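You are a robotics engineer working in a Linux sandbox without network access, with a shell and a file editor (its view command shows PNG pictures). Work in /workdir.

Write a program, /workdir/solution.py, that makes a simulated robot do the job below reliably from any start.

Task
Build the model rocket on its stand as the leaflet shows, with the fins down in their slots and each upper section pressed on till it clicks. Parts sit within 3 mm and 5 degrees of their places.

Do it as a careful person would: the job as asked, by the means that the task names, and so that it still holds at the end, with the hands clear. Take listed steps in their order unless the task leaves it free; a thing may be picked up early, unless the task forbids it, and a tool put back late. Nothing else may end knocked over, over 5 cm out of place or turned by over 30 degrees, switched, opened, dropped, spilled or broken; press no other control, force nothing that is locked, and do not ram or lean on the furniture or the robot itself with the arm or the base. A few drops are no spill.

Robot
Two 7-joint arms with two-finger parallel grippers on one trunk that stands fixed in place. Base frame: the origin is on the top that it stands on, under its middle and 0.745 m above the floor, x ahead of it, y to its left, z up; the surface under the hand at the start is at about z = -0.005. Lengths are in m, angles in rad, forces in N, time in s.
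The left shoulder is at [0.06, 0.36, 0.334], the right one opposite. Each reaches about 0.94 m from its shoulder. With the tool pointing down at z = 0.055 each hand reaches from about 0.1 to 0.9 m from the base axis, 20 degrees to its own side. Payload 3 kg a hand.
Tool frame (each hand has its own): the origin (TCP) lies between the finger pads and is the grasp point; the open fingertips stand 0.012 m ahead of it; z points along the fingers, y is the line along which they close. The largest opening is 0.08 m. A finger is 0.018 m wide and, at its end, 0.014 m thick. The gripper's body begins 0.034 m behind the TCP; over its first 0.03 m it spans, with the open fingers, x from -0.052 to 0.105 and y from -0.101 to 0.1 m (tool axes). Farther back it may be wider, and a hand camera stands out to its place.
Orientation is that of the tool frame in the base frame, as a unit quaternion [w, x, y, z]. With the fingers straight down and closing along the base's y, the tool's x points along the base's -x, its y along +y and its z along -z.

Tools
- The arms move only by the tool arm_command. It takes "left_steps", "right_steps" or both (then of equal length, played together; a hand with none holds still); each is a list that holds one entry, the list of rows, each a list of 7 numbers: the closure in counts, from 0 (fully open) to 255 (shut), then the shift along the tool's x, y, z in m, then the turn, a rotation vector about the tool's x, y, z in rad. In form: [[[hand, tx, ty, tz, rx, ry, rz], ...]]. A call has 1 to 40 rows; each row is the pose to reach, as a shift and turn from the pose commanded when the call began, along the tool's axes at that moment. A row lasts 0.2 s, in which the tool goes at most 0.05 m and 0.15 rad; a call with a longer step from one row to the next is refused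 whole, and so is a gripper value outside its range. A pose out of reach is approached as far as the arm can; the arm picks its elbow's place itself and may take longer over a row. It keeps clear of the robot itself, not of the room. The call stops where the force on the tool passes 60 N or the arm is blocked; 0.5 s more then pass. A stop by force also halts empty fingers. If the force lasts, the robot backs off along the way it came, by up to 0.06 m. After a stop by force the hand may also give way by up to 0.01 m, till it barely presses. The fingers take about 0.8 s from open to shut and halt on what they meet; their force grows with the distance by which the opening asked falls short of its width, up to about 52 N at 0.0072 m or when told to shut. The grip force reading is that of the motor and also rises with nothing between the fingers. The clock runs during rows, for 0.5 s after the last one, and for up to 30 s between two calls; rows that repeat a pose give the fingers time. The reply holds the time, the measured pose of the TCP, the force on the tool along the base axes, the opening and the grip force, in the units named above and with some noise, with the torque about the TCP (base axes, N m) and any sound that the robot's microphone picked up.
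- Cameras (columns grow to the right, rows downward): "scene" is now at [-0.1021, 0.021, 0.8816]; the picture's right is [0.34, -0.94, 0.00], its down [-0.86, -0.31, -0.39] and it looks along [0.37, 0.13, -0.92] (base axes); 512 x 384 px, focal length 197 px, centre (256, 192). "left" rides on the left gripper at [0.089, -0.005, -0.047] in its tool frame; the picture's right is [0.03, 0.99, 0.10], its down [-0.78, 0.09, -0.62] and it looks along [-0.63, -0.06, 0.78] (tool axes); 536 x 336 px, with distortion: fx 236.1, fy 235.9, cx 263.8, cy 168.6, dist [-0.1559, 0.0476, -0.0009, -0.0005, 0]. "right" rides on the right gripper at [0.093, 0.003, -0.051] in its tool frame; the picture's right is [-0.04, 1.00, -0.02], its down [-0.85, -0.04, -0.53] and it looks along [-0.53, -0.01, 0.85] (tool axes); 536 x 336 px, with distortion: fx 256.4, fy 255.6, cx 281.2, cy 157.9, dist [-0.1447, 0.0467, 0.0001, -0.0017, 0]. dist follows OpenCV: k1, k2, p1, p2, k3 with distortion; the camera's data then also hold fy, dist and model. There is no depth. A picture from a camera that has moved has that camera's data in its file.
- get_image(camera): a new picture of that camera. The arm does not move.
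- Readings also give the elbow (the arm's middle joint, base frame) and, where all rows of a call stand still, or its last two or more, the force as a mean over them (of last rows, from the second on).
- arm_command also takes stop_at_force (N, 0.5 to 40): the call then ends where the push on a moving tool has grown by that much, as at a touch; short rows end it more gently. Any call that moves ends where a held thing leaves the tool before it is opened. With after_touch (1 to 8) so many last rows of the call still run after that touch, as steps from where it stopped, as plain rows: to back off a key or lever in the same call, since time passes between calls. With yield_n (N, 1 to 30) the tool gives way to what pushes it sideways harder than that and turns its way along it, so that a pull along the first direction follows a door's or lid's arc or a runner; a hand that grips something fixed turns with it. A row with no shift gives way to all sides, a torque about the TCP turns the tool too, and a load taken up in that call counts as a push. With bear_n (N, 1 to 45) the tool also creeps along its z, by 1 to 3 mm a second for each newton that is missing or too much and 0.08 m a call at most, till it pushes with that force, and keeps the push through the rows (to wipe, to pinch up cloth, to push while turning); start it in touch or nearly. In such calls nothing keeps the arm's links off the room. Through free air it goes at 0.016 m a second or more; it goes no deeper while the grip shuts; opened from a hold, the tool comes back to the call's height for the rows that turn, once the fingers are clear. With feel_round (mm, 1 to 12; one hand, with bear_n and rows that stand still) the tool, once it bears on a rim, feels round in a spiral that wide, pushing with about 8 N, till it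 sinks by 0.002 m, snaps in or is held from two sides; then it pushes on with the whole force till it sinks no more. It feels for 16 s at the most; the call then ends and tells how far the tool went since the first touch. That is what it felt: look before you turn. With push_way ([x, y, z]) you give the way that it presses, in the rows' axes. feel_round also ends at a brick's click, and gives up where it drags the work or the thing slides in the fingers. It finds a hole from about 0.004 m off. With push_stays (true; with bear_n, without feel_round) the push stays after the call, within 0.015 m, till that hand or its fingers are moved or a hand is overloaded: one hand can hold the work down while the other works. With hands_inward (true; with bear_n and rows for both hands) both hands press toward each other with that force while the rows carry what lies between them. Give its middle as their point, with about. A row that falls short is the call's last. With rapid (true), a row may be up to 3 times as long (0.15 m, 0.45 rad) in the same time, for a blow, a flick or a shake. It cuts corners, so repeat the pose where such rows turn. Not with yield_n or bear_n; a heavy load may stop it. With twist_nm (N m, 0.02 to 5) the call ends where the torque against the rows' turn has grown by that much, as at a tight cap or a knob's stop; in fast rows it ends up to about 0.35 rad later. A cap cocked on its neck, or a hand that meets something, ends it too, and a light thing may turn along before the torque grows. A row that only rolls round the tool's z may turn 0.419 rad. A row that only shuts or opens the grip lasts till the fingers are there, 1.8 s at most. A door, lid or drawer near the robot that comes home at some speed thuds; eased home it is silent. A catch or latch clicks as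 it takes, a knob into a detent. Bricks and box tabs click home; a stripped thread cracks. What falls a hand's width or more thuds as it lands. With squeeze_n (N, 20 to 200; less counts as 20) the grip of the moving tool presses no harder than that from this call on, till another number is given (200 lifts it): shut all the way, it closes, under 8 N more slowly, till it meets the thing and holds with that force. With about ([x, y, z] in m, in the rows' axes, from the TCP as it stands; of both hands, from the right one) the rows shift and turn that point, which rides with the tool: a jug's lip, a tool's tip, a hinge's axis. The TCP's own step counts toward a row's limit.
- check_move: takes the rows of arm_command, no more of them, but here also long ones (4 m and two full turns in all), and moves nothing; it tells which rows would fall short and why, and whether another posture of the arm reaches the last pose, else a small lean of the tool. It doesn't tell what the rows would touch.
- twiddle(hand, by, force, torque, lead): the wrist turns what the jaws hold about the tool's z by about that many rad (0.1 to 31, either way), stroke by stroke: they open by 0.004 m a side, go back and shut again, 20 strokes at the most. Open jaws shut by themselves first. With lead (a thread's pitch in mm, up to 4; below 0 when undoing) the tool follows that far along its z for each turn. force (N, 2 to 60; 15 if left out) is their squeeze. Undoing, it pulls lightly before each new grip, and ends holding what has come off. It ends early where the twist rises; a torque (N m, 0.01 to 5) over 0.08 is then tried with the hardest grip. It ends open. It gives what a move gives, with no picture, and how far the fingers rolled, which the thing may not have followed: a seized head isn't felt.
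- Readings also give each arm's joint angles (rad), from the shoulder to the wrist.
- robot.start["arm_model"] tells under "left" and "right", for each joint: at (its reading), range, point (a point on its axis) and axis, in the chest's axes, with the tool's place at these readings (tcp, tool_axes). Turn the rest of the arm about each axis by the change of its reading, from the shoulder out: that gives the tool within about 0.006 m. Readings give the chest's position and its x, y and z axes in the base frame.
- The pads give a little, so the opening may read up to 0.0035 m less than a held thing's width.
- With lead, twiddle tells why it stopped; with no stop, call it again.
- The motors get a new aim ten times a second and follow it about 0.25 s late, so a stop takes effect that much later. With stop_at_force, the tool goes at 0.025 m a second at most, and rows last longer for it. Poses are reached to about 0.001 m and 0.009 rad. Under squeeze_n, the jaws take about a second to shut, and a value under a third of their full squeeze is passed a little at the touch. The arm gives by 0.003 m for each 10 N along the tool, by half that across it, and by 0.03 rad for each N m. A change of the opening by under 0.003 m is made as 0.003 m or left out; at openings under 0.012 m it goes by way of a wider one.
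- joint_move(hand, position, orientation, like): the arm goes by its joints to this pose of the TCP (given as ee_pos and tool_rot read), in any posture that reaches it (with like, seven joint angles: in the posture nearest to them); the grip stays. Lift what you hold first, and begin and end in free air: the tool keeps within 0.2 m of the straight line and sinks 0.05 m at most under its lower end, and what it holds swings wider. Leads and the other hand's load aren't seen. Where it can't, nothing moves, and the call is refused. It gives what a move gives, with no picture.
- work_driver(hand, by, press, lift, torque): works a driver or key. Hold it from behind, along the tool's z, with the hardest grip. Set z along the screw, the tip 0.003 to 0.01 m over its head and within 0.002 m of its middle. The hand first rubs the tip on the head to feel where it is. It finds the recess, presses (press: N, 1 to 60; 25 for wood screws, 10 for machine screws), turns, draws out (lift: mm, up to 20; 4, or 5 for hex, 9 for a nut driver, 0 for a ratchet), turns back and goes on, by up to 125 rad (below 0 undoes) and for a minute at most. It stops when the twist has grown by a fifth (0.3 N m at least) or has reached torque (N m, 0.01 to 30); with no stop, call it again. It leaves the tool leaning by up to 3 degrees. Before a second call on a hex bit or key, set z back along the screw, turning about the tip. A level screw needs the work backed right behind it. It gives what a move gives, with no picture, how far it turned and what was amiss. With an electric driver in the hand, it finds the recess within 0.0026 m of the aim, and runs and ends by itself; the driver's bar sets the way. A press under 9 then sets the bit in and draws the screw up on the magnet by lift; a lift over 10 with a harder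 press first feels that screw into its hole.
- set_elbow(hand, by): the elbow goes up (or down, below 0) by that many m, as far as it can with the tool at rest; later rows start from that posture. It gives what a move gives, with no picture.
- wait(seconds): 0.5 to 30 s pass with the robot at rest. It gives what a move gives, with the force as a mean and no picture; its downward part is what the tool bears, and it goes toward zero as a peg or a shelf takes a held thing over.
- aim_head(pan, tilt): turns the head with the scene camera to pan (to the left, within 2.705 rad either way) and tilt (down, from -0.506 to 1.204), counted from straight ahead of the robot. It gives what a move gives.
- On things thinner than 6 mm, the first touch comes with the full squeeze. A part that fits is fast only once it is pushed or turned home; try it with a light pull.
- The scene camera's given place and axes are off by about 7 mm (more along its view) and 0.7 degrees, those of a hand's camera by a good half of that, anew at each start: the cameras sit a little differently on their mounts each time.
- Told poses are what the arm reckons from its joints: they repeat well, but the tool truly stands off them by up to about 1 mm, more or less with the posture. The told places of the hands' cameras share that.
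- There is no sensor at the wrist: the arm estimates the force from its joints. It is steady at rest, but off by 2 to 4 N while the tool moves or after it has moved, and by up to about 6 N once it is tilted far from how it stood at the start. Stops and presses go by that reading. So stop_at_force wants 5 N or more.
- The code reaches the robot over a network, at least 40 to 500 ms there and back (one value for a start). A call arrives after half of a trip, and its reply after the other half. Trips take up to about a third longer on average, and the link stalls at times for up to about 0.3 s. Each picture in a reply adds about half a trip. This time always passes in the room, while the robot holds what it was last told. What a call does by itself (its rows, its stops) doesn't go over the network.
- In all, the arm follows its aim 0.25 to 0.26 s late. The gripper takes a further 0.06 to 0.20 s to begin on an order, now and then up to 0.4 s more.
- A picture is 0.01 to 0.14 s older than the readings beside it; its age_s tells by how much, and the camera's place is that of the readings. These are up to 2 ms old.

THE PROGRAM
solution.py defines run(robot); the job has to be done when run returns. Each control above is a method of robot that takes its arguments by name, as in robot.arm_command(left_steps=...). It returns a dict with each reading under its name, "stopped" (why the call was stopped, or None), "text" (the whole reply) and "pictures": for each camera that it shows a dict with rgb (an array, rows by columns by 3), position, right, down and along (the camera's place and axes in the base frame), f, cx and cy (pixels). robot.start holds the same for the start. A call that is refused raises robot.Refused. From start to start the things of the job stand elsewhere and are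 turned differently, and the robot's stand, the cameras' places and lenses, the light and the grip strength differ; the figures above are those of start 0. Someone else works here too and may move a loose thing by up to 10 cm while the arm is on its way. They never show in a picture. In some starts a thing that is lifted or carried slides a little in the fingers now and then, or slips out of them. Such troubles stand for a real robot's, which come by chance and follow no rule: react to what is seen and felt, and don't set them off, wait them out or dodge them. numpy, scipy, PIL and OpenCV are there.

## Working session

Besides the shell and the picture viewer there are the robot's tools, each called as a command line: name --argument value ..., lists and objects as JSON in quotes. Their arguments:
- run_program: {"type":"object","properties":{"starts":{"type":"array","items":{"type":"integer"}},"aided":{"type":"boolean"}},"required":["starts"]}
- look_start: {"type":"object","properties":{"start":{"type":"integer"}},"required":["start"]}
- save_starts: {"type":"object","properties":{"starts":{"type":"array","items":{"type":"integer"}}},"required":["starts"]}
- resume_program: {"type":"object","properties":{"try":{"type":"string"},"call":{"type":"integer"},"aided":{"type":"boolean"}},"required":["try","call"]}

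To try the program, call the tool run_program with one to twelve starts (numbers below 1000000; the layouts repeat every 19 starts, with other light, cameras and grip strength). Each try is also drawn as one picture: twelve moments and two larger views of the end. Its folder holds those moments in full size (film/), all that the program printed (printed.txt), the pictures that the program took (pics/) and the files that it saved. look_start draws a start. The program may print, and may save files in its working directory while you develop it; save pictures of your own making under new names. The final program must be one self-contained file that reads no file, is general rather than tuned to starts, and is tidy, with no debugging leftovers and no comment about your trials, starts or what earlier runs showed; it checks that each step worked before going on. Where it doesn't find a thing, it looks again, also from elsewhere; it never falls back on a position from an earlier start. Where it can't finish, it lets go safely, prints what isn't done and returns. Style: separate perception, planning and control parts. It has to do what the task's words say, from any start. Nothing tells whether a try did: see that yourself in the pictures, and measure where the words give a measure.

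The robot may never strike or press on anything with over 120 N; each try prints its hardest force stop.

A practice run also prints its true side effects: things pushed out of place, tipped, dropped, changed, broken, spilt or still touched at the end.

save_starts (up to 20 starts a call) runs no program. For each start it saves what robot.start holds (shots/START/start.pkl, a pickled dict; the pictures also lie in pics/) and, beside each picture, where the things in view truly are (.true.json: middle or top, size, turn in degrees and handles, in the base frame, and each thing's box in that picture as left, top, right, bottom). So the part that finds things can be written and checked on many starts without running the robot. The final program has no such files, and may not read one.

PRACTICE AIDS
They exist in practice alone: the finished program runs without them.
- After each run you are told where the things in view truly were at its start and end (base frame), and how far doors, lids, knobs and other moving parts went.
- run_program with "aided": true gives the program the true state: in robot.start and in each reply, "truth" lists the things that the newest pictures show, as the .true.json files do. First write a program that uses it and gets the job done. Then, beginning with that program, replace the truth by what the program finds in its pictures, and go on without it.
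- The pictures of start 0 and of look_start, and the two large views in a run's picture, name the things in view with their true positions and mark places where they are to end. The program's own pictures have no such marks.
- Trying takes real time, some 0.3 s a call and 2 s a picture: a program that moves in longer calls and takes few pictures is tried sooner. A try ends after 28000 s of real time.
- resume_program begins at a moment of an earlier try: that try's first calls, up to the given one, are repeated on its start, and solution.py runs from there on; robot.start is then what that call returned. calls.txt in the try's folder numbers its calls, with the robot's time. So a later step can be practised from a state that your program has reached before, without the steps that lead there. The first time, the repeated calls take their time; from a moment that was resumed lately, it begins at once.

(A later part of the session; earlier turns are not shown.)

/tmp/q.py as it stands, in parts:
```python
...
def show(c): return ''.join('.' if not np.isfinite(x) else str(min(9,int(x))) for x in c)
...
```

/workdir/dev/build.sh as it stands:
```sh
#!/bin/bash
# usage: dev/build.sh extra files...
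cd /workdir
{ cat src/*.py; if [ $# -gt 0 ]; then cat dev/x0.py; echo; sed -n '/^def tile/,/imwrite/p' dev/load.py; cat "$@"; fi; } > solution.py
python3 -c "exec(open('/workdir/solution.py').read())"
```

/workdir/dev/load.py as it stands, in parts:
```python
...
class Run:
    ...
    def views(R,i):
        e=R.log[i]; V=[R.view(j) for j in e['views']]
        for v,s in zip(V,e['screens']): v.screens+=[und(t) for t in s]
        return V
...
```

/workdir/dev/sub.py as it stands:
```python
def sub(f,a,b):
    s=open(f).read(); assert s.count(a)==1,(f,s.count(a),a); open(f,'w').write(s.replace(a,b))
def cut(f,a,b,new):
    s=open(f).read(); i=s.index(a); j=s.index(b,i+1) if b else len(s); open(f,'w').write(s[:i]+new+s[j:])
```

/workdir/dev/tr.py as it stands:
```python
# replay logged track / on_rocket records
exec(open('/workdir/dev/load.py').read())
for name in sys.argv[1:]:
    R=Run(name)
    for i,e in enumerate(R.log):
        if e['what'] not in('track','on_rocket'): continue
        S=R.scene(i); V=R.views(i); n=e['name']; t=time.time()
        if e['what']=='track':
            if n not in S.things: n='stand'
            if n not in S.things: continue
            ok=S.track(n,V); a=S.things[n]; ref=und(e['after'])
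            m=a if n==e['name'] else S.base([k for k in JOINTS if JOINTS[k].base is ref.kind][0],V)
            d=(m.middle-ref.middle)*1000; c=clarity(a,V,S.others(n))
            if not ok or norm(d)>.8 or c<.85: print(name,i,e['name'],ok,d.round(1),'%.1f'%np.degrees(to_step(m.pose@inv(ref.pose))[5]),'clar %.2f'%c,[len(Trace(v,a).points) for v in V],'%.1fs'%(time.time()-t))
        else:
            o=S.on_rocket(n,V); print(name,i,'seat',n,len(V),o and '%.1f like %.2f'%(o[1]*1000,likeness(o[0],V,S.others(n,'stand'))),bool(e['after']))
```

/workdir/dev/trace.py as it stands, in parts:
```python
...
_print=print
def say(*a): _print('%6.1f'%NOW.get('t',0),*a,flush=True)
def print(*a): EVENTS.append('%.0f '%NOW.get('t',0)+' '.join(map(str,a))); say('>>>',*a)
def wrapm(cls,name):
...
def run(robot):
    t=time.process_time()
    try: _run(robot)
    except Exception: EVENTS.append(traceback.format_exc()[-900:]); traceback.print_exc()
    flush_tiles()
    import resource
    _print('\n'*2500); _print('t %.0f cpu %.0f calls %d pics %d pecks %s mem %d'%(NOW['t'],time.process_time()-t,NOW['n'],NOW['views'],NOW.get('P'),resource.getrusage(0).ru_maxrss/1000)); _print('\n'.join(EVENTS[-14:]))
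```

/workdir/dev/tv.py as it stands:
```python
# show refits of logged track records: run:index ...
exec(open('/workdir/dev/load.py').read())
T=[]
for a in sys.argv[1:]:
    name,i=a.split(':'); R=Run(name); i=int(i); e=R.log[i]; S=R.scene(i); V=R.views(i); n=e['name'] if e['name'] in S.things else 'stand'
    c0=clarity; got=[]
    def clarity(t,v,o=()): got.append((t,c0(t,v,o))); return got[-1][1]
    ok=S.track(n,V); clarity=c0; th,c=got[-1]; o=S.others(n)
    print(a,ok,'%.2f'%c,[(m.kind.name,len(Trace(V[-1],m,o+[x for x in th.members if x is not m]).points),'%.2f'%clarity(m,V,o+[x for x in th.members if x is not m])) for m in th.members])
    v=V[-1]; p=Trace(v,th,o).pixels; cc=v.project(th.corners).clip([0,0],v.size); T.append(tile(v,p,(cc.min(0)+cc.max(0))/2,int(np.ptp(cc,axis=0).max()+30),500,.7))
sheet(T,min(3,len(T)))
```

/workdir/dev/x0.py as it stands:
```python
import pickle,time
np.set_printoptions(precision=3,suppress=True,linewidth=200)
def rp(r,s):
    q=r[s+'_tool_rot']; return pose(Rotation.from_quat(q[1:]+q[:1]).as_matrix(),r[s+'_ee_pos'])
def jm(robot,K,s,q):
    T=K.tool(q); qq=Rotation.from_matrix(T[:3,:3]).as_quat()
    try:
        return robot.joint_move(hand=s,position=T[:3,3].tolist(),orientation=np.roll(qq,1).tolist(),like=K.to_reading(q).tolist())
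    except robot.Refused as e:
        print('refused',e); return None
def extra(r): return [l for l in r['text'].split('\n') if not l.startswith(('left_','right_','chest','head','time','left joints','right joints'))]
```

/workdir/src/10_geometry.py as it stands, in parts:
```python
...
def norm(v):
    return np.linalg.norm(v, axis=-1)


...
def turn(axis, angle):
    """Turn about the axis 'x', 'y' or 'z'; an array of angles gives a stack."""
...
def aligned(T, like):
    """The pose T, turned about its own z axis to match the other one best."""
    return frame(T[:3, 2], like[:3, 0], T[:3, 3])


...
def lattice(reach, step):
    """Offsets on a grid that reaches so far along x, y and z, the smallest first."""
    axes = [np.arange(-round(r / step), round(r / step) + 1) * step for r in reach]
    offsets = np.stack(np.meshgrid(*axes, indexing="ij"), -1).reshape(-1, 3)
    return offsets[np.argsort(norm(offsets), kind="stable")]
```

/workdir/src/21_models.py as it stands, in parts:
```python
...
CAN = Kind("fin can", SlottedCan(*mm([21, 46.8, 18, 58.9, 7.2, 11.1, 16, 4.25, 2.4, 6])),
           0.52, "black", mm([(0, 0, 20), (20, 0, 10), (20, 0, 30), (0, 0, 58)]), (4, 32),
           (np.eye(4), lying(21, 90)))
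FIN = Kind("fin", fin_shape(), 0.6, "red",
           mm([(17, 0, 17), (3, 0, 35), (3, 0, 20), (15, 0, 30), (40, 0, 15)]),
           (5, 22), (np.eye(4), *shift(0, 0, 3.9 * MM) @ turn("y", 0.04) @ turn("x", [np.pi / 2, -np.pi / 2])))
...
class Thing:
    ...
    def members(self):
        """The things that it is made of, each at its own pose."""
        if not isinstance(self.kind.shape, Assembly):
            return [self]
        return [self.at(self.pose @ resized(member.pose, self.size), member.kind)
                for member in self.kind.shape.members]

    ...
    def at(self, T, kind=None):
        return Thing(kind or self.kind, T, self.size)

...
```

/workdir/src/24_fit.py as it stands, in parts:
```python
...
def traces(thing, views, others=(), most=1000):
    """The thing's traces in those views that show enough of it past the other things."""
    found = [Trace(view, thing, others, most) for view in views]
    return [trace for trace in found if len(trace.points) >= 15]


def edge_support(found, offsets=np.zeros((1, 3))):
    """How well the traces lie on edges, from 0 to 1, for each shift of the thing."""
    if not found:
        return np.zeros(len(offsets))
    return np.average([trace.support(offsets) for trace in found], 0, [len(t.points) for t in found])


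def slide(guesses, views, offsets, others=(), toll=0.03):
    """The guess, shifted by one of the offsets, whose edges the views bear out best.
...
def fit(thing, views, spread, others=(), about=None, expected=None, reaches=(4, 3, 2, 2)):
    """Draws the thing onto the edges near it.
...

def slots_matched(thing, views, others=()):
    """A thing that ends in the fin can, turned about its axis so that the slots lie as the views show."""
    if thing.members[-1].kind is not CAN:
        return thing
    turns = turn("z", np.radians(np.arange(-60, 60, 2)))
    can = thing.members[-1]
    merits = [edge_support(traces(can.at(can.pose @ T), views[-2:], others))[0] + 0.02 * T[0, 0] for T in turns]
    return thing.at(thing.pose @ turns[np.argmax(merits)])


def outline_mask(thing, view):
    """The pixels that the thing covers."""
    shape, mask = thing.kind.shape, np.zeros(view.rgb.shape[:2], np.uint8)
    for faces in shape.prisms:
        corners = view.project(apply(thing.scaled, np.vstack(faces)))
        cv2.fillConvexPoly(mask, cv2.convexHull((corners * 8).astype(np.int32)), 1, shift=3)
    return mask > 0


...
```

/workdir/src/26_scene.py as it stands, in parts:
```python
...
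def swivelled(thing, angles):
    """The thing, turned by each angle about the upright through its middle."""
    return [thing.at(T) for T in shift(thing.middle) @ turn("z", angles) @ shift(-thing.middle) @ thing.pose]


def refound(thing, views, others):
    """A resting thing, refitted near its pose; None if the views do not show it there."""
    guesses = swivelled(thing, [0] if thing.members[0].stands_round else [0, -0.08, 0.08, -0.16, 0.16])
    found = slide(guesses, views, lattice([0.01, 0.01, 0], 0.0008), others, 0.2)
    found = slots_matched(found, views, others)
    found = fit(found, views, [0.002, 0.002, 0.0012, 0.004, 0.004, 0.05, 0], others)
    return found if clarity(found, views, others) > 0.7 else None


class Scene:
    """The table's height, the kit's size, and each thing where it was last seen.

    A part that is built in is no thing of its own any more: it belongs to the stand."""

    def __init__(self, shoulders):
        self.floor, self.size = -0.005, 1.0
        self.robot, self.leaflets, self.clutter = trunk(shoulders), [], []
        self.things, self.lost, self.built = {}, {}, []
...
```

View /workdir/v/a.png

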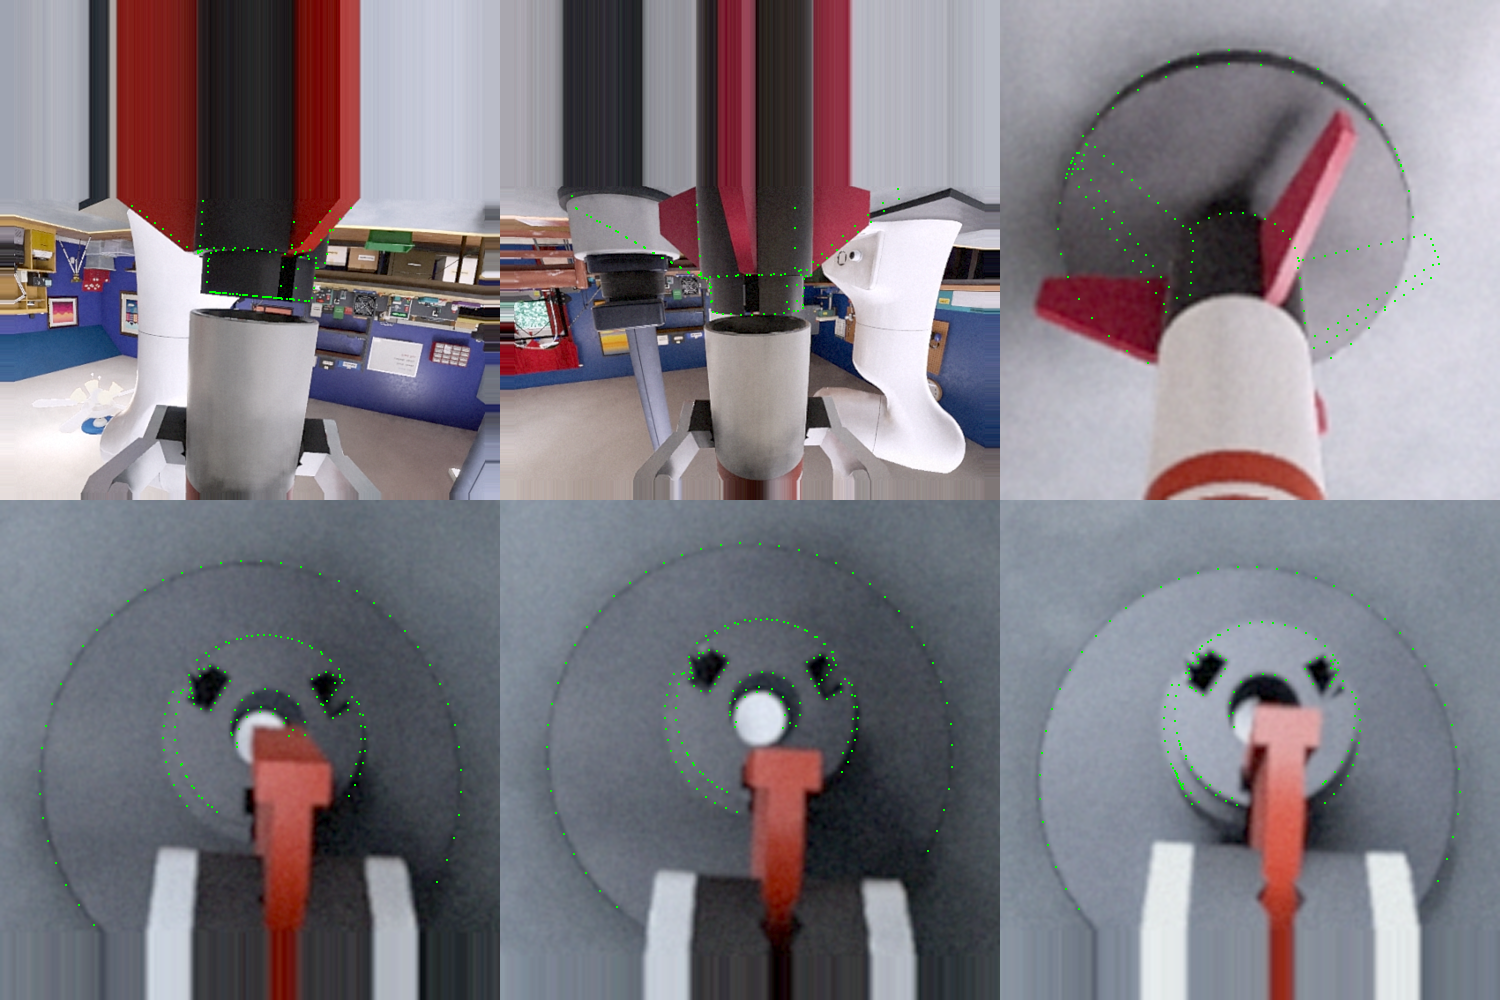

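```bash
cd /workdir && export OMP_NUM_THREADS=1 OPENBLAS_NUM_THREADS=1 && python - <<'EOF'
import sys; sys.path.insert(0,'/workdir/dev')
from sub import *
cut('/workdir/src/24_fit.py','def slots_matched','def outline_mask','''def slots_matched(thing, views, others=()):
    """A thing with the fin can in it, turned about its axis so that slots and fins lie as the views show."""
    kinds = [member.kind for member in thing.members]
    if CAN not in kinds:
        return thing
    span = 180 if kinds.count(FIN) % 3 else 60
    angles = np.radians(np.arange(-span, span, 2.5))
    guesses = [thing.at(thing.pose @ T) for T in turn("z", angles)]
    merits = np.array([edge_support(traces(guess, views[-2:], others))[0] for guess in guesses])
    return guesses[np.argmax(merits - 0.1 * (1 + kinds.count(FIN)) * np.minimum(abs(angles), 0.2))]


''')
cut('/workdir/src/26_scene.py','def refound','class Scene','''def refound(thing, views, others):
    """A resting thing, refitted near its pose, or None; the farther off, the more clearly it has to show."""
    guesses = swivelled(thing, [0] if thing.members[0].stands_round else [0, -0.08, 0.08, -0.16, 0.16])
    found = slide(guesses, views, lattice([0.01, 0.01, 0], 0.0008), others, 0.2)
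    found = slots_matched(found, views, others)
    found = fit(found, views, [0.002, 0.002, 0.0012, 0.004, 0.004, 0.05, 0], others)
    off = norm((found.pose - thing.pose)[:3, 3])
    return found if clarity(found, views, others) > min(0.48 + off / 0.02, 0.7) else None


''')
EOF
(python dev/tr.py 016_start0 016_start3 017_start4 > /tmp/a0 2>&1 & python dev/tr.py 017_start1 017_start2 > /tmp/a1 2>&1; wait; cat /tmp/a0 /tmp/a1 | grep -v 'stand True')
```

```text
016_start0 26 seat fin can 1 0.3 like 1.09 True
016_start0 36 seat fin 1 1 0.5 like 0.67 True
016_start0 50 seat fin 2 1 1.0 like 0.71 True
016_start0 60 seat fin 3 1 0.2 like 0.90 True
016_start0 70 seat body tube 1 0.3 like 1.27 True
016_start0 79 body tube True [ 2.3 -1.2 -0.9] 0.1 clar 0.96 [77] 0.3s
016_start0 83 seat payload bay 1 0.3 like 1.36 True
016_start0 93 seat nose cone 1 0.0 like 1.27 True
016_start3 8 stand False [-0.  -0.3  0. ] -0.0 clar 0.05 [288] 0.1s
016_start3 12 stand False [-0.  -0.3  0. ] -0.0 clar 0.02 [219, 220, 219] 0.2s
016_start3 27 seat fin can 1 0.6 like 1.09 True
016_start3 37 seat fin 1 1 -0.4 like 0.99 True
016_start3 67 seat fin 3 1 -0.4 like 0.76 True
016_start3 68 fin 2 True [ 0.6 -0.2 -0.5] -0.2 clar 1.46 [184] 0.1s
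016_start3 77 seat fin 2 1 0.4 like 0.27 True
016_start3 83 fin can True [-3.9  1.7 -0.6] 1.5 clar 0.79 [102] 0.3s
016_start3 85 fin can False [ 0.1  0.2 -1.9] 0.0 clar 0.18 [85, 122] 0.6s
016_start3 87 seat body tube 1 0.7 like 1.22 True
017_start4 12 seat fin can 1 0.5 like 1.11 True
017_start4 26 seat fin 3 1 0.3 like 0.77 True
017_start4 36 seat fin 2 1 0.4 like 0.73 True
017_start4 50 seat fin 1 1 -0.2 like 0.26 True
017_start4 60 seat body tube 1 0.1 like 1.12 True
017_start4 70 seat payload bay 1 -0.2 like 1.39 True
017_start4 80 seat nose cone 1 -0.5 like 1.17 True
017_start1 3 fin can False [0. 0. 0.] 0.0 clar 0.01 [310] 0.3s
017_start1 14 seat fin can 1 1.0 like 1.13 True
017_start1 20 fin can True [0.5 0.3 1. ] 0.6 clar 0.89 [215] 0.3s
017_start1 27 fin can True [ 0.1 -0.6  1. ] 0.3 clar 0.58 [185] 0.3s
017_start1 34 fin can True [-0.1 -0.5  1.3] 0.4 clar 0.60 [180] 0.3s
017_start1 41 fin can True [-0.4 -0.3  0.5] 0.5 clar 0.63 [194] 0.3s
017_start1 48 fin can True [-0.2 -0.5  0.7] 0.3 clar 0.59 [185] 0.3s
017_start1 55 fin can True [-0.4 -0.6  1.1] 0.3 clar 0.60 [187] 0.3s
017_start1 62 fin can True [ 0.2 -0.6  0.5] 0.8 clar 0.89 [182] 0.3s
017_start1 70 fin can True [ 0.3 -0.8  0.4] 0.8 clar 0.96 [189] 0.3s
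017_start1 85 fin can True [-0.2 -0.6  0.6] 0.5 clar 0.69 [194] 0.3s
017_start1 92 fin can True [-0.2 -0.9  0.9] 0.5 clar 0.66 [195] 0.3s
017_start1 99 fin can True [-0.3 -0.8  1.1] 0.8 clar 0.70 [195] 0.3s
017_start1 113 fin can True [ 0.3 -0.8  0.6] 0.6 clar 0.91 [169] 0.3s
017_start1 120 fin can True [ 0.2 -0.7  0.5] 0.7 clar 0.95 [168] 0.3s
017_start1 127 fin can True [ 0.1 -0.6  0.6] 0.9 clar 0.93 [176] 0.3s
017_start1 135 fin can True [ 0.2 -0.3  1. ] 0.9 clar 0.94 [182] 0.3s
017_start1 146 fin can True [-0.  -0.1 -0.1] 0.1 clar 0.78 [240] 0.3s
017_start1 148 fin can True [-0.1 -0.2 -0.1] 0.1 clar 0.75 [239, 226] 0.7s
017_start1 150 seat fin 2 1 0.6 like 0.93 True
017_start1 156 fin can True [ 1.  -0.3 -0.8] 0.6 clar 0.95 [324] 1.0s
017_start2 12 seat fin can 1 1.0 like 1.06 True
017_start2 22 seat fin 2 1 0.2 like 0.37 True
017_start2 23 fin 3 True [1.2 0.8 1.4] -0.1 clar 1.35 [265] 0.0s
017_start2 29 fin can True [-0.7  0.  -0.7] -0.6 clar 1.08 [213] 0.9s
017_start2 35 fin can True [-0.6 -0.3 -0.7] -0.7 clar 0.94 [245] 0.8s
017_start2 41 fin can True [-0.3 -0.5 -1.1] -0.6 clar 0.94 [236] 0.9s
017_start2 56 seat fin 3 1 0.4 like 0.70 True
017_start2 66 seat fin 1 1 -0.1 like 0.62 True
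017_start2 76 seat body tube 1 0.7 like 1.30 True
017_start2 86 seat payload bay 1 0.3 like 1.35 True
017_start2 96 seat nose cone 1 0.6 like 1.29 True
```

```bash
cd /workdir && export OMP_NUM_THREADS=1 OPENBLAS_NUM_THREADS=1 && python dev/tv.py 016_start3:76 016_start3:83 016_start3:85 016_start0:79 017_start4:58 017_start4:69; grep -n -A12 "track 83" runs/016_start3/printed.txt | head -30; dev/build.sh dev/trace.py
```

```text
016_start3:76 True 1.32 [('stand', 104, '1.40'), ('fin can', 431, '1.18'), ('fin', 134, '1.53'), ('fin', 122, '1.52')]
016_start3:83 True 0.79 [('stand', 0, '0.00'), ('fin can', 260, '0.90'), ('fin', 0, '0.00'), ('fin', 11, '0.00'), ('fin', 5, '0.00')]
016_start3:85 False 0.60 [('stand', 0, '0.00'), ('fin can', 280, '0.59'), ('fin', 27, '1.45'), ('fin', 25, '0.15'), ('fin', 0, '0.00')]
016_start0:79 True 0.96 [('stand', 0, '0.00'), ('fin can', 0, '0.00'), ('fin', 0, '0.00'), ('fin', 0, '0.00'), ('fin', 0, '0.00'), ('body tube', 283, '0.89')]
017_start4:58 True 1.13 [('stand', 0, '0.00'), ('fin can', 181, '1.06'), ('fin', 52, '1.28'), ('fin', 40, '1.29'), ('fin', 63, '1.42')]
017_start4:69 True 1.27 [('stand', 145, '1.24'), ('fin can', 52, '0.70'), ('fin', 15, '1.18'), ('fin', 129, '1.39'), ('fin', 123, '1.41'), ('body tube', 296, '1.18')]
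115: 440.1 track 83 fin can True [0.3, 0.6, 0.8] [0.2, -0.2, -0.1] like 1.20
116- 444.9 in_hand 84 body tube  [-0.4, -0.1, 0.8] [0.1, -0.5, -0.1] clar 1.37 w 0.0432
117- 444.9 track 85 fin can True [0.2, 0.0, 0.1] [0.1, -0.1, 0.2] like 1.21
118- 448.3   entered [0.5, 0.3, -6.5]
119- 451.1    stop {'speed': 0.01, 'stop_at_force': 8} [-0.2, -0.2, 10.0] [-3.   1.5  3.3]
120- 451.1   lowered [-0.2, -0.3, 2.0]
121- 453.8    stop {'speed': 0.006, 'stop_at_force': 20} [0.1, -0.5, 17.9] [-2.4  2.6  3.3]
122- 457.1    stop {'speed': 0.006, 'stop_at_force': 32} [-0.1, 0.3, 18.1] [-3.4  1.3  3.5]
123- 459.8    reply 347 ['heard: snap']
124- 460.8    stop {'speed': 0.006, 'stop_at_force': 40} [-0.4, 0.3, 16.8] [-2.9  2.5  2.2]
125- 469.4 track 86 stand True [-0.2, -0.0, 1.1] [-0.0, -0.0, 0.0] like 1.49
126- 469.4 on_rocket 87 body tube ('h -0.0 like 1.18', [0.1, -0.1])
127- 502.7 survey 88 8 {} missing ['payload bay']
```

View /workdir/v/a.png

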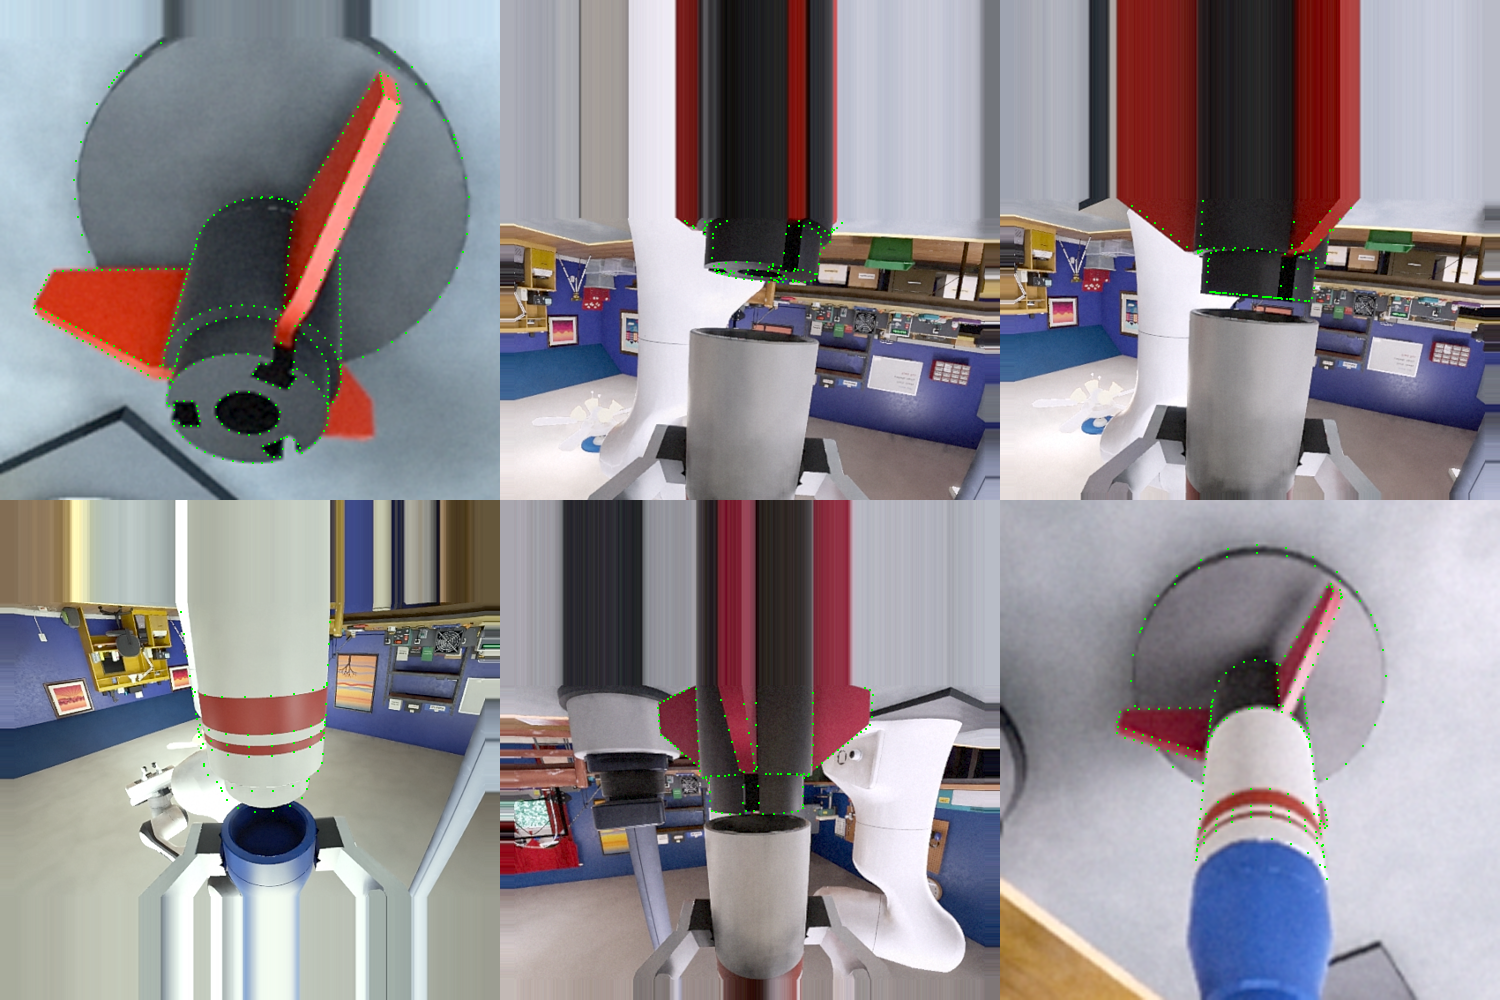

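```bash
cd /workdir && export OMP_NUM_THREADS=1 OPENBLAS_NUM_THREADS=1 && python - <<'EOF'
import sys; sys.path.insert(0,'/workdir/dev')
from sub import *
cut('/workdir/src/26_scene.py','def refound','class Scene','''def refound(thing, views, others):
    """A resting thing, refitted near its pose, or None; the farther off, the more clearly it has to show."""
    def fitted(guess):
        return fit(guess, views, [0.002, 0.002, 0.0012, 0.004, 0.004, 0.05, 0], others)

    def merit(guess):
        return clarity(guess, views, others) - min(norm((guess.pose - thing.pose)[:2, 3]) / 0.02, 0.22)

    guesses = swivelled(thing, [0] if thing.members[0].stands_round else [0, -0.08, 0.08, -0.16, 0.16])
    far = slide(guesses, views, lattice([0.01, 0.01, 0.001], 0.001), others, 0.1)
    found = max(fitted(thing), fitted(far), key=merit)
    found = max(found, fitted(slots_matched(found, views, others)), key=merit)
    return found if merit(found) > 0.48 else None


''')
EOF
(python dev/tr.py 016_start0 016_start3 017_start4 > /tmp/a0 2>&1 & python dev/tr.py 017_start1 017_start2 > /tmp/a1 2>&1; wait; cat /tmp/a0 /tmp/a1 | grep -v 'stand True' | grep -v seat); dev/build.sh dev/trace.py
```

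```text
016_start0 37 fin 2 True [ 0.2 -0.1 -1. ] -0.0 clar 1.31 [162] 0.1s
016_start0 51 fin 3 True [ 0.3 -0.  -1. ] 0.0 clar 1.21 [210] 0.1s
016_start3 8 stand False [-0.  -0.3  0. ] -0.0 clar 0.05 [288] 0.1s
016_start3 12 stand False [-0.  -0.3  0. ] -0.0 clar 0.02 [219, 220, 219] 0.4s
016_start3 68 fin 2 True [ 0.8 -0.2 -0.8] -0.3 clar 1.46 [184] 0.1s
017_start4 37 fin 1 True [ 0.2  0.1 -0.8] 0.0 clar 1.35 [198] 0.1s
017_start1 3 fin can False [0. 0. 0.] 0.0 clar 0.01 [310] 0.3s
017_start1 15 fin 3 True [-0.1  0.3 -1.4] -0.0 clar 1.40 [172] 0.1s
017_start1 20 fin can True [0.5 0.3 1. ] 0.6 clar 0.89 [215] 0.5s
017_start1 27 fin can True [ 0.1 -0.6  1.4] 0.3 clar 0.59 [184] 0.4s
017_start1 34 fin can True [-0.  -0.5  1.8] 0.5 clar 0.61 [181] 0.3s
017_start1 41 fin can True [-0.4 -0.3  0.9] 0.4 clar 0.64 [194] 0.3s
017_start1 48 fin can True [-0.2 -0.6  1. ] 0.3 clar 0.59 [184] 0.4s
017_start1 55 fin can True [-0.3 -0.6  1.6] 0.3 clar 0.61 [187] 0.4s
017_start1 57 fin 3 True [ 0.2 -0.4 -0.8] -0.0 clar 1.43 [239] 0.1s
017_start1 62 fin can True [ 0.1 -0.6  0.6] 0.8 clar 0.90 [183] 0.4s
017_start1 70 fin can True [ 0.2 -0.7  0.5] 0.8 clar 0.98 [190] 0.5s
017_start1 80 fin 3 True [ 0.  -0.1 -1.2] 0.1 clar 1.49 [206] 0.1s
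017_start1 85 fin can True [-0.2 -0.6  0.6] 0.5 clar 0.69 [194] 0.4s
017_start1 92 fin can True [-0.2 -0.9  0.9] 0.5 clar 0.66 [195] 0.4s
017_start1 99 fin can True [-0.3 -0.8  1. ] 0.8 clar 0.70 [195] 0.4s
017_start1 113 fin can True [ 0.3 -0.8  0.7] 0.6 clar 0.92 [166] 0.4s
017_start1 120 fin can True [ 0.2 -0.7  0.6] 0.7 clar 0.96 [167] 0.4s
017_start1 135 fin can True [ 0.1 -0.3  1.1] 1.0 clar 0.95 [182] 0.4s
017_start1 146 fin can True [-0.  -0.1 -0.1] 0.1 clar 0.78 [240] 0.4s
017_start1 148 fin can True [-0.1 -0.2 -0.1] 0.1 clar 0.75 [239, 226] 0.8s
017_start1 151 fin 1 True [ 0.1 -0.  -1.6] -0.0 clar 1.47 [152] 0.1s
017_start1 156 fin can True [ 1.  -0.2 -0.7] 0.6 clar 0.96 [324] 1.1s
017_start2 29 fin can True [-0.7  0.  -0.7] -0.6 clar 1.08 [213] 0.9s
017_start2 35 fin can True [-0.6 -0.3 -0.9] -0.7 clar 0.94 [246] 1.1s
017_start2 41 fin can True [-0.3 -0.5 -1.1] -0.6 clar 0.94 [236] 0.9s
017_start2 57 fin 1 True [ 0.8  0.6 -1. ] -0.0 clar 1.37 [175] 0.1s
```

```bash
cd /workdir && export OMP_NUM_THREADS=1 OPENBLAS_NUM_THREADS=1 && python - <<'EOF'
import sys; sys.path.insert(0,'/workdir/dev')
from sub import *
f='/workdir/src/26_scene.py'
sub(f,'''    found = max(fitted(thing), fitted(far), key=merit)
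    found = max(found, fitted(slots_matched(found, views, others)), key=merit)
''','''    start = far if merit(fitted(far)) > merit(fitted(thing)) + 0.04 else thing
    found = fitted(start.at(aligned(start.pose, slots_matched(fitted(start), views, others).pose)))
''')
sub(f,"(guess.pose - thing.pose)[:2, 3]","(guess.pose - thing.pose)[:3, 3]")
EOF
dev/build.sh dev/trace.py
```

```text
(no output)
```

run_program --starts '[1,6,11,13]' --aided true

```text
start 1: the program ran to its end; ended at 374 s after 296 calls; force stops 0; side effects: none; picture: runs/018_start1/film.png
truly, at the start (base frame, m): rocket stand middle [0.254, 0.54, 0.028], turned 13.0 degrees; fin can middle [0.288, 0.749, 0.022], turned -65.0 degrees; rocket fin middle [0.469, 0.379, 0.02], turned -48.0 degrees; rocket fin middle [0.433, 0.347, 0.02], turned -48.0 degrees; rocket fin middle [0.398, 0.316, 0.02], turned -48.0 degrees; body tube middle [0.53, 0.639, 0.013], turned -146.0 degrees; payload bay middle [0.422, 0.539, 0.011], turned -9.0 degrees; nose cone middle [0.497, 0.497, 0.006], turned -99.0 degrees; leaflet middle [0.548, -0.061, 0.117], turned -99.0 degrees; planet carrier middle [0.405, 0.006, 0.004], turned -82.0 degrees; leaflet middle [0.646, 0.379, 0.117], turned -101.0 degrees; fin holder middle [0.434, 0.346, 0.0], turned -138.0 degrees; deck nut middle [0.86, 0.221, -0.002], turned 62.0 degrees
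truly, at the end (base frame, m): rocket stand middle [0.254, 0.54, 0.028], turned 13.0 degrees; fin can middle [0.255, 0.54, 0.055], turned -119.0 degrees; rocket fin middle [0.254, 0.578, 0.051], turned 91.0 degrees; rocket fin middle [0.096, 0.686, -0.006], turned 71.0 degrees; rocket fin middle [0.288, 0.521, 0.051], turned -29.0 degrees; body tube middle [0.53, 0.639, 0.013], turned -146.0 degrees; payload bay middle [0.422, 0.539, 0.011], turned -9.0 degrees; nose cone middle [0.497, 0.497, 0.006], turned -99.0 degrees












































































































































































































































































































































































































































































































































































































































































































































































































































































































































































































































































































































































































































































































































































































































































































































































































































































































































































































































































































































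




























































































































































































































































































































t 374 cpu 47 calls 294 pics 44 pecks [0, 1, 1] mem 380
91 Trying again: fin can is not where it was.
196 ['heard: thud, thud']
197 Trying again: fin 2 has slipped out of the fingers.
238 refused
238 refused
367 Not done: fin 2, body tube, payload bay, nose cone not fitted, as no hand can bring fin 2 to its place.

start 6: the program ran to its end; ended at 611 s after 397 calls; force stops 0; side effects: none; picture: runs/018_start6/film.png
truly, at the start (base frame, m): rocket stand middle [0.284, 0.05, 0.032], turned -7.0 degrees; fin can middle [0.111, -0.115, 0.025], turned 28.0 degrees; body tube middle [0.028, 0.187, 0.017], turned -78.0 degrees; payload bay middle [0.114, 0.214, 0.015], turned -100.0 degrees; nose cone middle [0.197, -0.088, 0.01], turned 162.0 degrees; planet carrier middle [0.576, -0.341, 0.009], turned -82.0 degrees; leaflet middle [0.541, -0.002, 0.129], turned -59.0 degrees; leaflet middle [0.767, -0.39, 0.129], turned -64.0 degrees; leaflet middle [0.318, 0.377, 0.129], turned 121.0 degrees; ring gear middle [0.459, -0.458, 0.011], turned -59.0 degrees; fin holder middle [0.288, -0.167, 0.006], turned -89.0 degrees; gearbox bridge middle [0.633, -0.535, 0.0], turned -70.0 degrees; flight camera middle [0.547, 0.46, 0.007], turned 134.0 degrees; stub antenna middle [0.495, 0.522, 0.012], turned 171.0 degrees; deck plate middle [0.761, 0.177, 0.016], turned -103.0 degrees
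truly, at the end (base frame, m): rocket stand middle [0.284, 0.05, 0.032], turned -7.0 degrees; fin can middle [0.283, 0.05, 0.057], turned 38.0 degrees; rocket fin middle [0.261, 0.078, 0.053], turned 128.0 degrees; rocket fin middle [0.27, 0.016, 0.053], turned -112.0 degrees; rocket fin middle [0.319, 0.055, 0.053], turned 8.0 degrees; body tube middle [0.283, 0.05, 0.122], turned -22.0 degrees; payload bay middle [0.283, 0.05, 0.189], turned -30.0 degrees; nose cone middle [0.283, 0.05, 0.241], turned -30.0 degrees

















































































































































































































































































































































































































































































































































































































































































































































































































































































































































































































































































































































































































































































































































































































































































































































































































































































































































































































































































































































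










































































































































































































































































































































































































































































t 611 cpu 73 calls 397 pics 68 pecks [0, 2, 0, 0, 4, 0, 0] mem 320
390 slid body tube [-6.7, 9.5, 41.6]
406 slid body tube [-0.3, -1.6, -12.2]
603 The rocket is built.

start 11: the program ran to its end; ended at 1811 s after 1058 calls; force stops 0; side effects: none; picture: runs/018_start11/film.png
truly, at the start (base frame, m): rocket stand middle [0.086, -0.198, 0.028], turned -20.0 degrees; fin can middle [0.131, 0.115, 0.021], turned -172.0 degrees; rocket fin middle [0.317, -0.135, 0.02], turned 8.0 degrees; rocket fin middle [0.324, -0.183, 0.02], turned 8.0 degrees; rocket fin middle [0.33, -0.231, 0.02], turned 8.0 degrees; body tube middle [0.378, 0.047, 0.013], turned -89.0 degrees; payload bay middle [0.268, 0.154, 0.011], turned -68.0 degrees; nose cone middle [0.218, 0.068, 0.007], turned 175.0 degrees; leaflet middle [0.554, -0.208, 0.119], turned -88.0 degrees; ring gear middle [0.288, -0.514, 0.007], turned -139.0 degrees; planet carrier middle [0.404, -0.572, 0.006], turned -87.0 degrees; fin holder middle [0.325, -0.183, 0.002], turned -82.0 degrees; leaflet middle [0.559, -0.643, 0.119], turned -88.0 degrees; leaflet middle [0.56, 0.24, 0.119], turned 103.0 degrees; gearbox base middle [0.216, -0.701, 0.019], turned -34.0 degrees; gearbox bridge middle [0.378, -0.781, -0.004], turned -79.0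 degrees
truly, at the end (base frame, m): rocket stand middle [0.085, -0.198, 0.028], turned -20.0 degrees; fin can middle [0.086, -0.198, 0.053], turned -71.0 degrees; rocket fin middle [0.12, -0.186, 0.049], turned 19.0 degrees; rocket fin middle [0.058, -0.175, 0.049], turned 139.0 degrees; body tube middle [0.086, -0.198, 0.117], turned 9.0 degrees; payload bay middle [0.086, -0.198, 0.183], turned 30.0 degrees; nose cone middle [0.086, -0.198, 0.234], turned 69.0 degrees





























































































































































































































































































































































































































































































































































































































































































































































































































































































































































































































































































































































































































































































































































































































































































































































































































































































































































































































































































































































































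
























































t 1810 cpu 176 calls 1056 pics 184 pecks [0, 0, 24, 0, 16, 0, 0, 0, 0] mem 319
1087 slid fin [-2.4, -0.9, -21.8]
1164 refused
1195 Trying again: fin 2 cannot be brought there as it is held.
1195 put_down
1259 Trying again: fin 2 cannot be brought there as it is held.
1259 put_down
1267 slid fin [-1.6, -1.2, -53.7]
1326 Trying again: fin 2 cannot be brought there as it is held.
1326 put_down
1392 Trying again: fin 2 cannot be brought there as it is held.
1392 put_down
1415 turn_can
1463 turn_can
1801 The rocket is built.

start 13: the program ran to its end; ended at 670 s after 504 calls; force stops 0; side effects: none; picture: runs/018_start13/film.png
truly, at the start (base frame, m): rocket stand middle [0.17, -0.243, 0.034], turned -1.0 degrees; fin can middle [0.236, 0.122, 0.027], turned 112.0 degrees; rocket fin middle [0.293, -0.071, 0.025], turned -9.0 degrees; body tube middle [0.058, 0.166, 0.019], turned -139.0 degrees; payload bay middle [0.376, -0.025, 0.017], turned 148.0 degrees; nose cone middle [0.162, -0.028, 0.012], turned 55.0 degrees; ring gear middle [0.296, -0.493, 0.011], turned -44.0 degrees; gearbox bridge middle [0.458, -0.588, 0.001], turned -99.0 degrees; planet carrier middle [0.417, -0.477, 0.01], turned -130.0 degrees; gearbox base middle [0.3, -0.689, 0.026], turned -103.0 degrees; leaflet middle [0.565, -0.094, 0.129], turned -85.0 degrees; leaflet middle [0.616, -0.532, 0.129], turned -85.0 degrees; fin holder middle [0.281, -0.118, 0.006], turned -99.0 degrees
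truly, at the end (base frame, m): rocket stand middle [0.173, -0.242, 0.034], turned -1.0 degrees; fin can middle [0.173, -0.241, 0.06], turned 23.0 degrees; rocket fin middle [0.21, -0.245, 0.056], turned -7.0 degrees; rocket fin middle [0.151, -0.272, 0.056], turned -127.0 degrees; rocket fin middle [0.158, -0.207, 0.056], turned 113.0 degrees; body tube middle [0.173, -0.241, 0.128], turned 71.0 degrees; payload bay middle [0.173, -0.241, 0.196], turned 20.0 degrees; nose cone middle [0.173, -0.241, 0.25], turned 41.0 degrees








































































































































































































































































































































































































































































































































































































































































































































































































































































































































































































































































































































































































































































































































































































































































































































































































































































































































































































































































































































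











































































































































































































































































































































































































































t 670 cpu 89 calls 502 pics 70 pecks [0, 0, 0, 2, 0, 0, 0] mem 377
268 turn_can
274 Trying again: the left arm does not reach stand.
274 turn_can
304 turn_can
616 refused
616 refused
662 The rocket is built.
```

```bash
cd /workdir && python - <<'EOF'
import sys; sys.path.insert(0,'/workdir/dev')
from sub import *
f='/workdir/dev/trace.py'
sub(f,"def say(*a): _print('%6.1f'%NOW.get('t',0),*a,flush=True)","def say(*a):\n    with open('say.txt','a') as f: _print('%6.1f'%NOW.get('t',0),*a,file=f)")
sub(f,"_print('\\n'*2500); ","")
sub(f,"; traceback.print_exc()","; say(traceback.format_exc())")
EOF
grep -v '^$' runs/018_start1/printed.txt | cut -c1-220 | sed -n 1,75p
```

```text
  40.7 survey 0 8 {'fin holder': [0.434, 0.348, 0.002], 'stand': [0.253, 0.54, 0.03], 'fin 1': [0.468, 0.38, 0.022], 'fin 2': [0.432, 0.349, 0.022], 'fin 3': [0.396, 0.32, 0.022], 'body tube': [0.528, 0.639, 0.014], 'nos
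  78.4 track 1 stand True [1.9, 1.4, -0.9] [0.3, -0.1, 0.2] clar 0.97 pts [386, 389, 388]
  78.4 gauge [-0.007  1.034] -> -0.0093 1.0450 [0.254 0.541 0.028]
  78.4 === STEP call 63 fin can
  78.4 --- reach call 63 fin can left lean 30 hold 0.9 cost 1.9 
  91.2 track 3 fin can False [0.0, 0.0, 0.0] [0.0, 0.0, 0.0] clar 0.01 pts [313]
  91.2 >>> Trying again: fin can is not where it was.
  91.2 === STEP call 73 fin can
 101.2    hop dev left [ 1.169 -0.019  0.024 -2.335 -0.075  2.29   1.564] [ 1.514 -0.021 -0.321 -2.337 -0.08   2.294  1.567]
 107.8 survey 4 3 {'fin can': [0.251, 0.798, 0.021]} missing []
 107.8 --- reach call 90 fin can left lean -30 hold 0.9 cost 1.9 
 113.5 track 5 fin can True [-0.1, -1.2, 0.2] [-0.0, 0.1, -0.5] clar 1.12 pts [533]
 117.3 track 6 fin can True [0.0, 0.1, 0.1] [0.1, 0.0, -0.3] clar 1.15 pts [534, 497]
 125.7 in_hand 7 fin can  [-0.5, 0.1, -0.0] [-0.0, -0.3, 0.0] clar 1.39 w 0.0442
 137.8 in_hand 8 fin can  [-0.5, 0.1, -0.1] [-0.0, -0.3, 0.0] clar 1.25 w 0.0442
 143.3 in_hand 9 fin can  [-0.5, 0.1, -0.1] [-0.0, -0.4, 0.0] clar 1.27 w 0.0442
 143.3 track 10 stand True [0.2, 0.2, 0.5] [0.0, 0.1, 0.0] clar 1.04 pts [327]
 148.7 in_hand 11 fin can  [-0.5, 0.1, -0.0] [-0.0, -0.4, 0.0] clar 1.37 w 0.0442
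 148.7 track 12 stand True [-0.1, -0.2, -0.1] [-0.0, 0.0, -0.0] clar 1.04 pts [327, 286]
 152.6   entered [-0.4, -0.6, -6.7]
 158.4    stop {'speed': 0.01, 'stop_at_force': 8} [0.0, -0.4, 9.0] [-1.8 -1.3 -0.4]
 158.4   lowered [0.1, -0.4, 1.0]
 161.8 === STEP call 136 fin can
 166.5 track 13 stand True [-0.3, -0.2, -0.7] [-0.1, -0.0, -0.0] clar 1.06 pts [174]
 166.5 on_rocket 14 fin can ('h 1.2 like 1.13', [-0.1, 0.2])
 166.5 === STEP call 143 fin
 166.5 --- reach call 143 fin 2 left lean 28 hold 0.6 cost 3.2 
 177.8 track 15 fin 2 True [0.6, -1.4, 1.4] [-0.0, -0.0, 0.2] clar 1.47 pts [120]
 181.3 track 16 fin 2 True [-0.0, 0.0, 1.1] [0.0, 0.0, -0.0] clar 1.43 pts [120, 145]
 188.4 in_hand 17 fin  [0.1, -0.2, 0.3] [0.0, -0.0, -0.1] clar 1.32 w 0.0031
 195.6    reply 161 ['heard: thud, thud', 'stopped (left hand): the held thing left the tool; the commanded pose is now the measured one']
 196.7 >>> Trying again: fin 2 has slipped out of the fingers.
 196.7 === STEP call 162 fin
 214.1 survey 18 3 {'fin 2': [0.106, 0.682, -0.007]} missing []
 214.1 --- reach call 180 fin 1 left lean 18 hold 0.3 cost 3.3 
 223.9 track 19 fin 1 True [0.3, -1.5, 1.2] [-0.0, 0.0, 0.2] clar 1.36 pts [143]
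 227.3 track 20 fin 1 True [-0.4, 0.4, 0.9] [-0.1, 0.2, 0.0] clar 1.29 pts [143, 171]
 234.5 in_hand 21 fin  [-0.6, -0.2, 0.6] [-0.0, -0.2, -0.1] clar 1.35 w 0.0031
 237.8    why it found no way there; nothing moved
 237.8    REFUSED hop left [-0.044 -0.145  1.326 -2.532 -0.19   2.402 -0.132] [-0.388  0.857  1.506 -2.646 -0.679  2.299 -0.093]
 237.8    why it found no way there; nothing moved
 237.8    REFUSED hop left [-0.044 -0.145  1.326 -2.532 -0.19   2.402 -0.132] [-0.095  0.135  1.599 -2.654 -0.666  2.246 -0.322]
 249.9 in_hand 22 fin  [-0.2, -0.2, 0.3] [-0.0, -0.5, -0.1] clar 1.55 w 0.0031
 252.9 in_hand 23 fin  [-0.1, -0.2, 0.2] [-0.0, -0.5, -0.1] clar 1.53 w 0.0031
 252.9 track 24 stand True [0.9, -0.1, 2.0] [-0.1, 0.0, 0.2] clar 0.96 pts [291]
 258.2 in_hand 25 fin  [-0.2, -0.2, 0.2] [-0.0, -0.6, -0.1] clar 1.49 w 0.0031
 258.2 track 26 stand True [0.0, 0.0, 0.1] [-0.0, -0.0, 0.1] clar 1.00 pts [291, 276]
 263.8 in_hand 27 fin  [0.1, -0.2, 0.1] [-0.0, -0.2, -0.1] clar 1.48 w 0.0031
 263.8 track 28 stand True [0.1, -0.0, -0.1] [-0.0, -0.0, -0.1] clar 1.03 pts [270]
 263.8   peck [0.3, 0.2, 1.4] seen [0.2, -0.1, 1.7] miss [1.0, -0.5, 0.0]
 268.5   entered [-1.2, 0.2, -6.7]
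 275.6    stop {'speed': 0.01, 'stop_at_force': 8} [0.0, -0.3, 9.7] [-2.1 -2.4  0.1]
 275.6   lowered [-0.5, -1.6, 1.8]
 279.0 === STEP call 233 fin
 285.8 track 29 stand True [-0.3, 0.6, -0.3] [0.2, -0.1, -0.5] clar 0.93 pts [312]
 285.8 on_rocket 30 fin 1 ('h 0.6 like 0.89', [-0.3, -0.2])
 285.8 === STEP call 240 fin
 285.8 --- reach call 240 fin 3 left lean 28 hold 0.6 cost 4.2 
 300.9 track 31 fin 3 True [2.0, -3.6, 1.3] [-0.0, -0.0, 0.5] clar 1.43 pts [120]
 304.3 track 32 fin 3 True [-0.1, 0.0, 1.1] [-0.0, 0.1, 0.1] clar 1.36 pts [121, 145]
 311.2 in_hand 33 fin  [-0.3, -0.3, 0.5] [0.0, -0.1, -0.1] clar 1.24 w 0.0031
 328.5 in_hand 34 fin  [-0.2, -0.2, 0.5] [0.0, -0.2, -0.1] clar 1.47 w 0.0031
 331.4 in_hand 35 fin  [-0.2, -0.2, 0.5] [0.0, -0.2, -0.1] clar 1.45 w 0.0031
 331.4 track 36 stand True [-0.5, -0.5, -0.1] [-0.2, 0.0, 0.3] clar 1.13 pts [302]
 335.2 in_hand 37 fin  [-0.1, -0.3, 0.5] [0.1, -0.1, -0.0] clar 1.44 w 0.0031
 335.2 track 38 stand True [0.1, -0.1, 0.2] [0.1, 0.0, -0.1] clar 1.15 pts [304, 292]
 341.8 in_hand 39 fin  [-0.0, -0.3, 0.5] [0.1, -0.1, -0.0] clar 1.43 w 0.0031
 341.8 track 40 stand True [-0.4, 0.0, 0.8] [-0.2, 0.2, -0.1] clar 1.15 pts [290]
 341.8   peck [0.2, 0.1, 1.3] seen [0.3, -0.0, 0.9] miss [0.4, 0.4, 0.0]
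 347.3   entered [-0.3, -0.4, -6.8]
 354.3    stop {'speed': 0.01, 'stop_at_force': 8} [-0.3, 0.1, 9.2] [-0.7 -1.2  0.9]
 354.3   lowered [-0.5, -0.1, 1.1]
 357.5 === STEP call 284 fin
 366.9 track 41 stand True [0.8, -0.0, -0.9] [0.2, -0.1, 0.4] clar 0.93 pts [337]
 366.9 on_rocket 42 fin 3 ('h 0.3 like 0.91', [0.0, -0.0])
```

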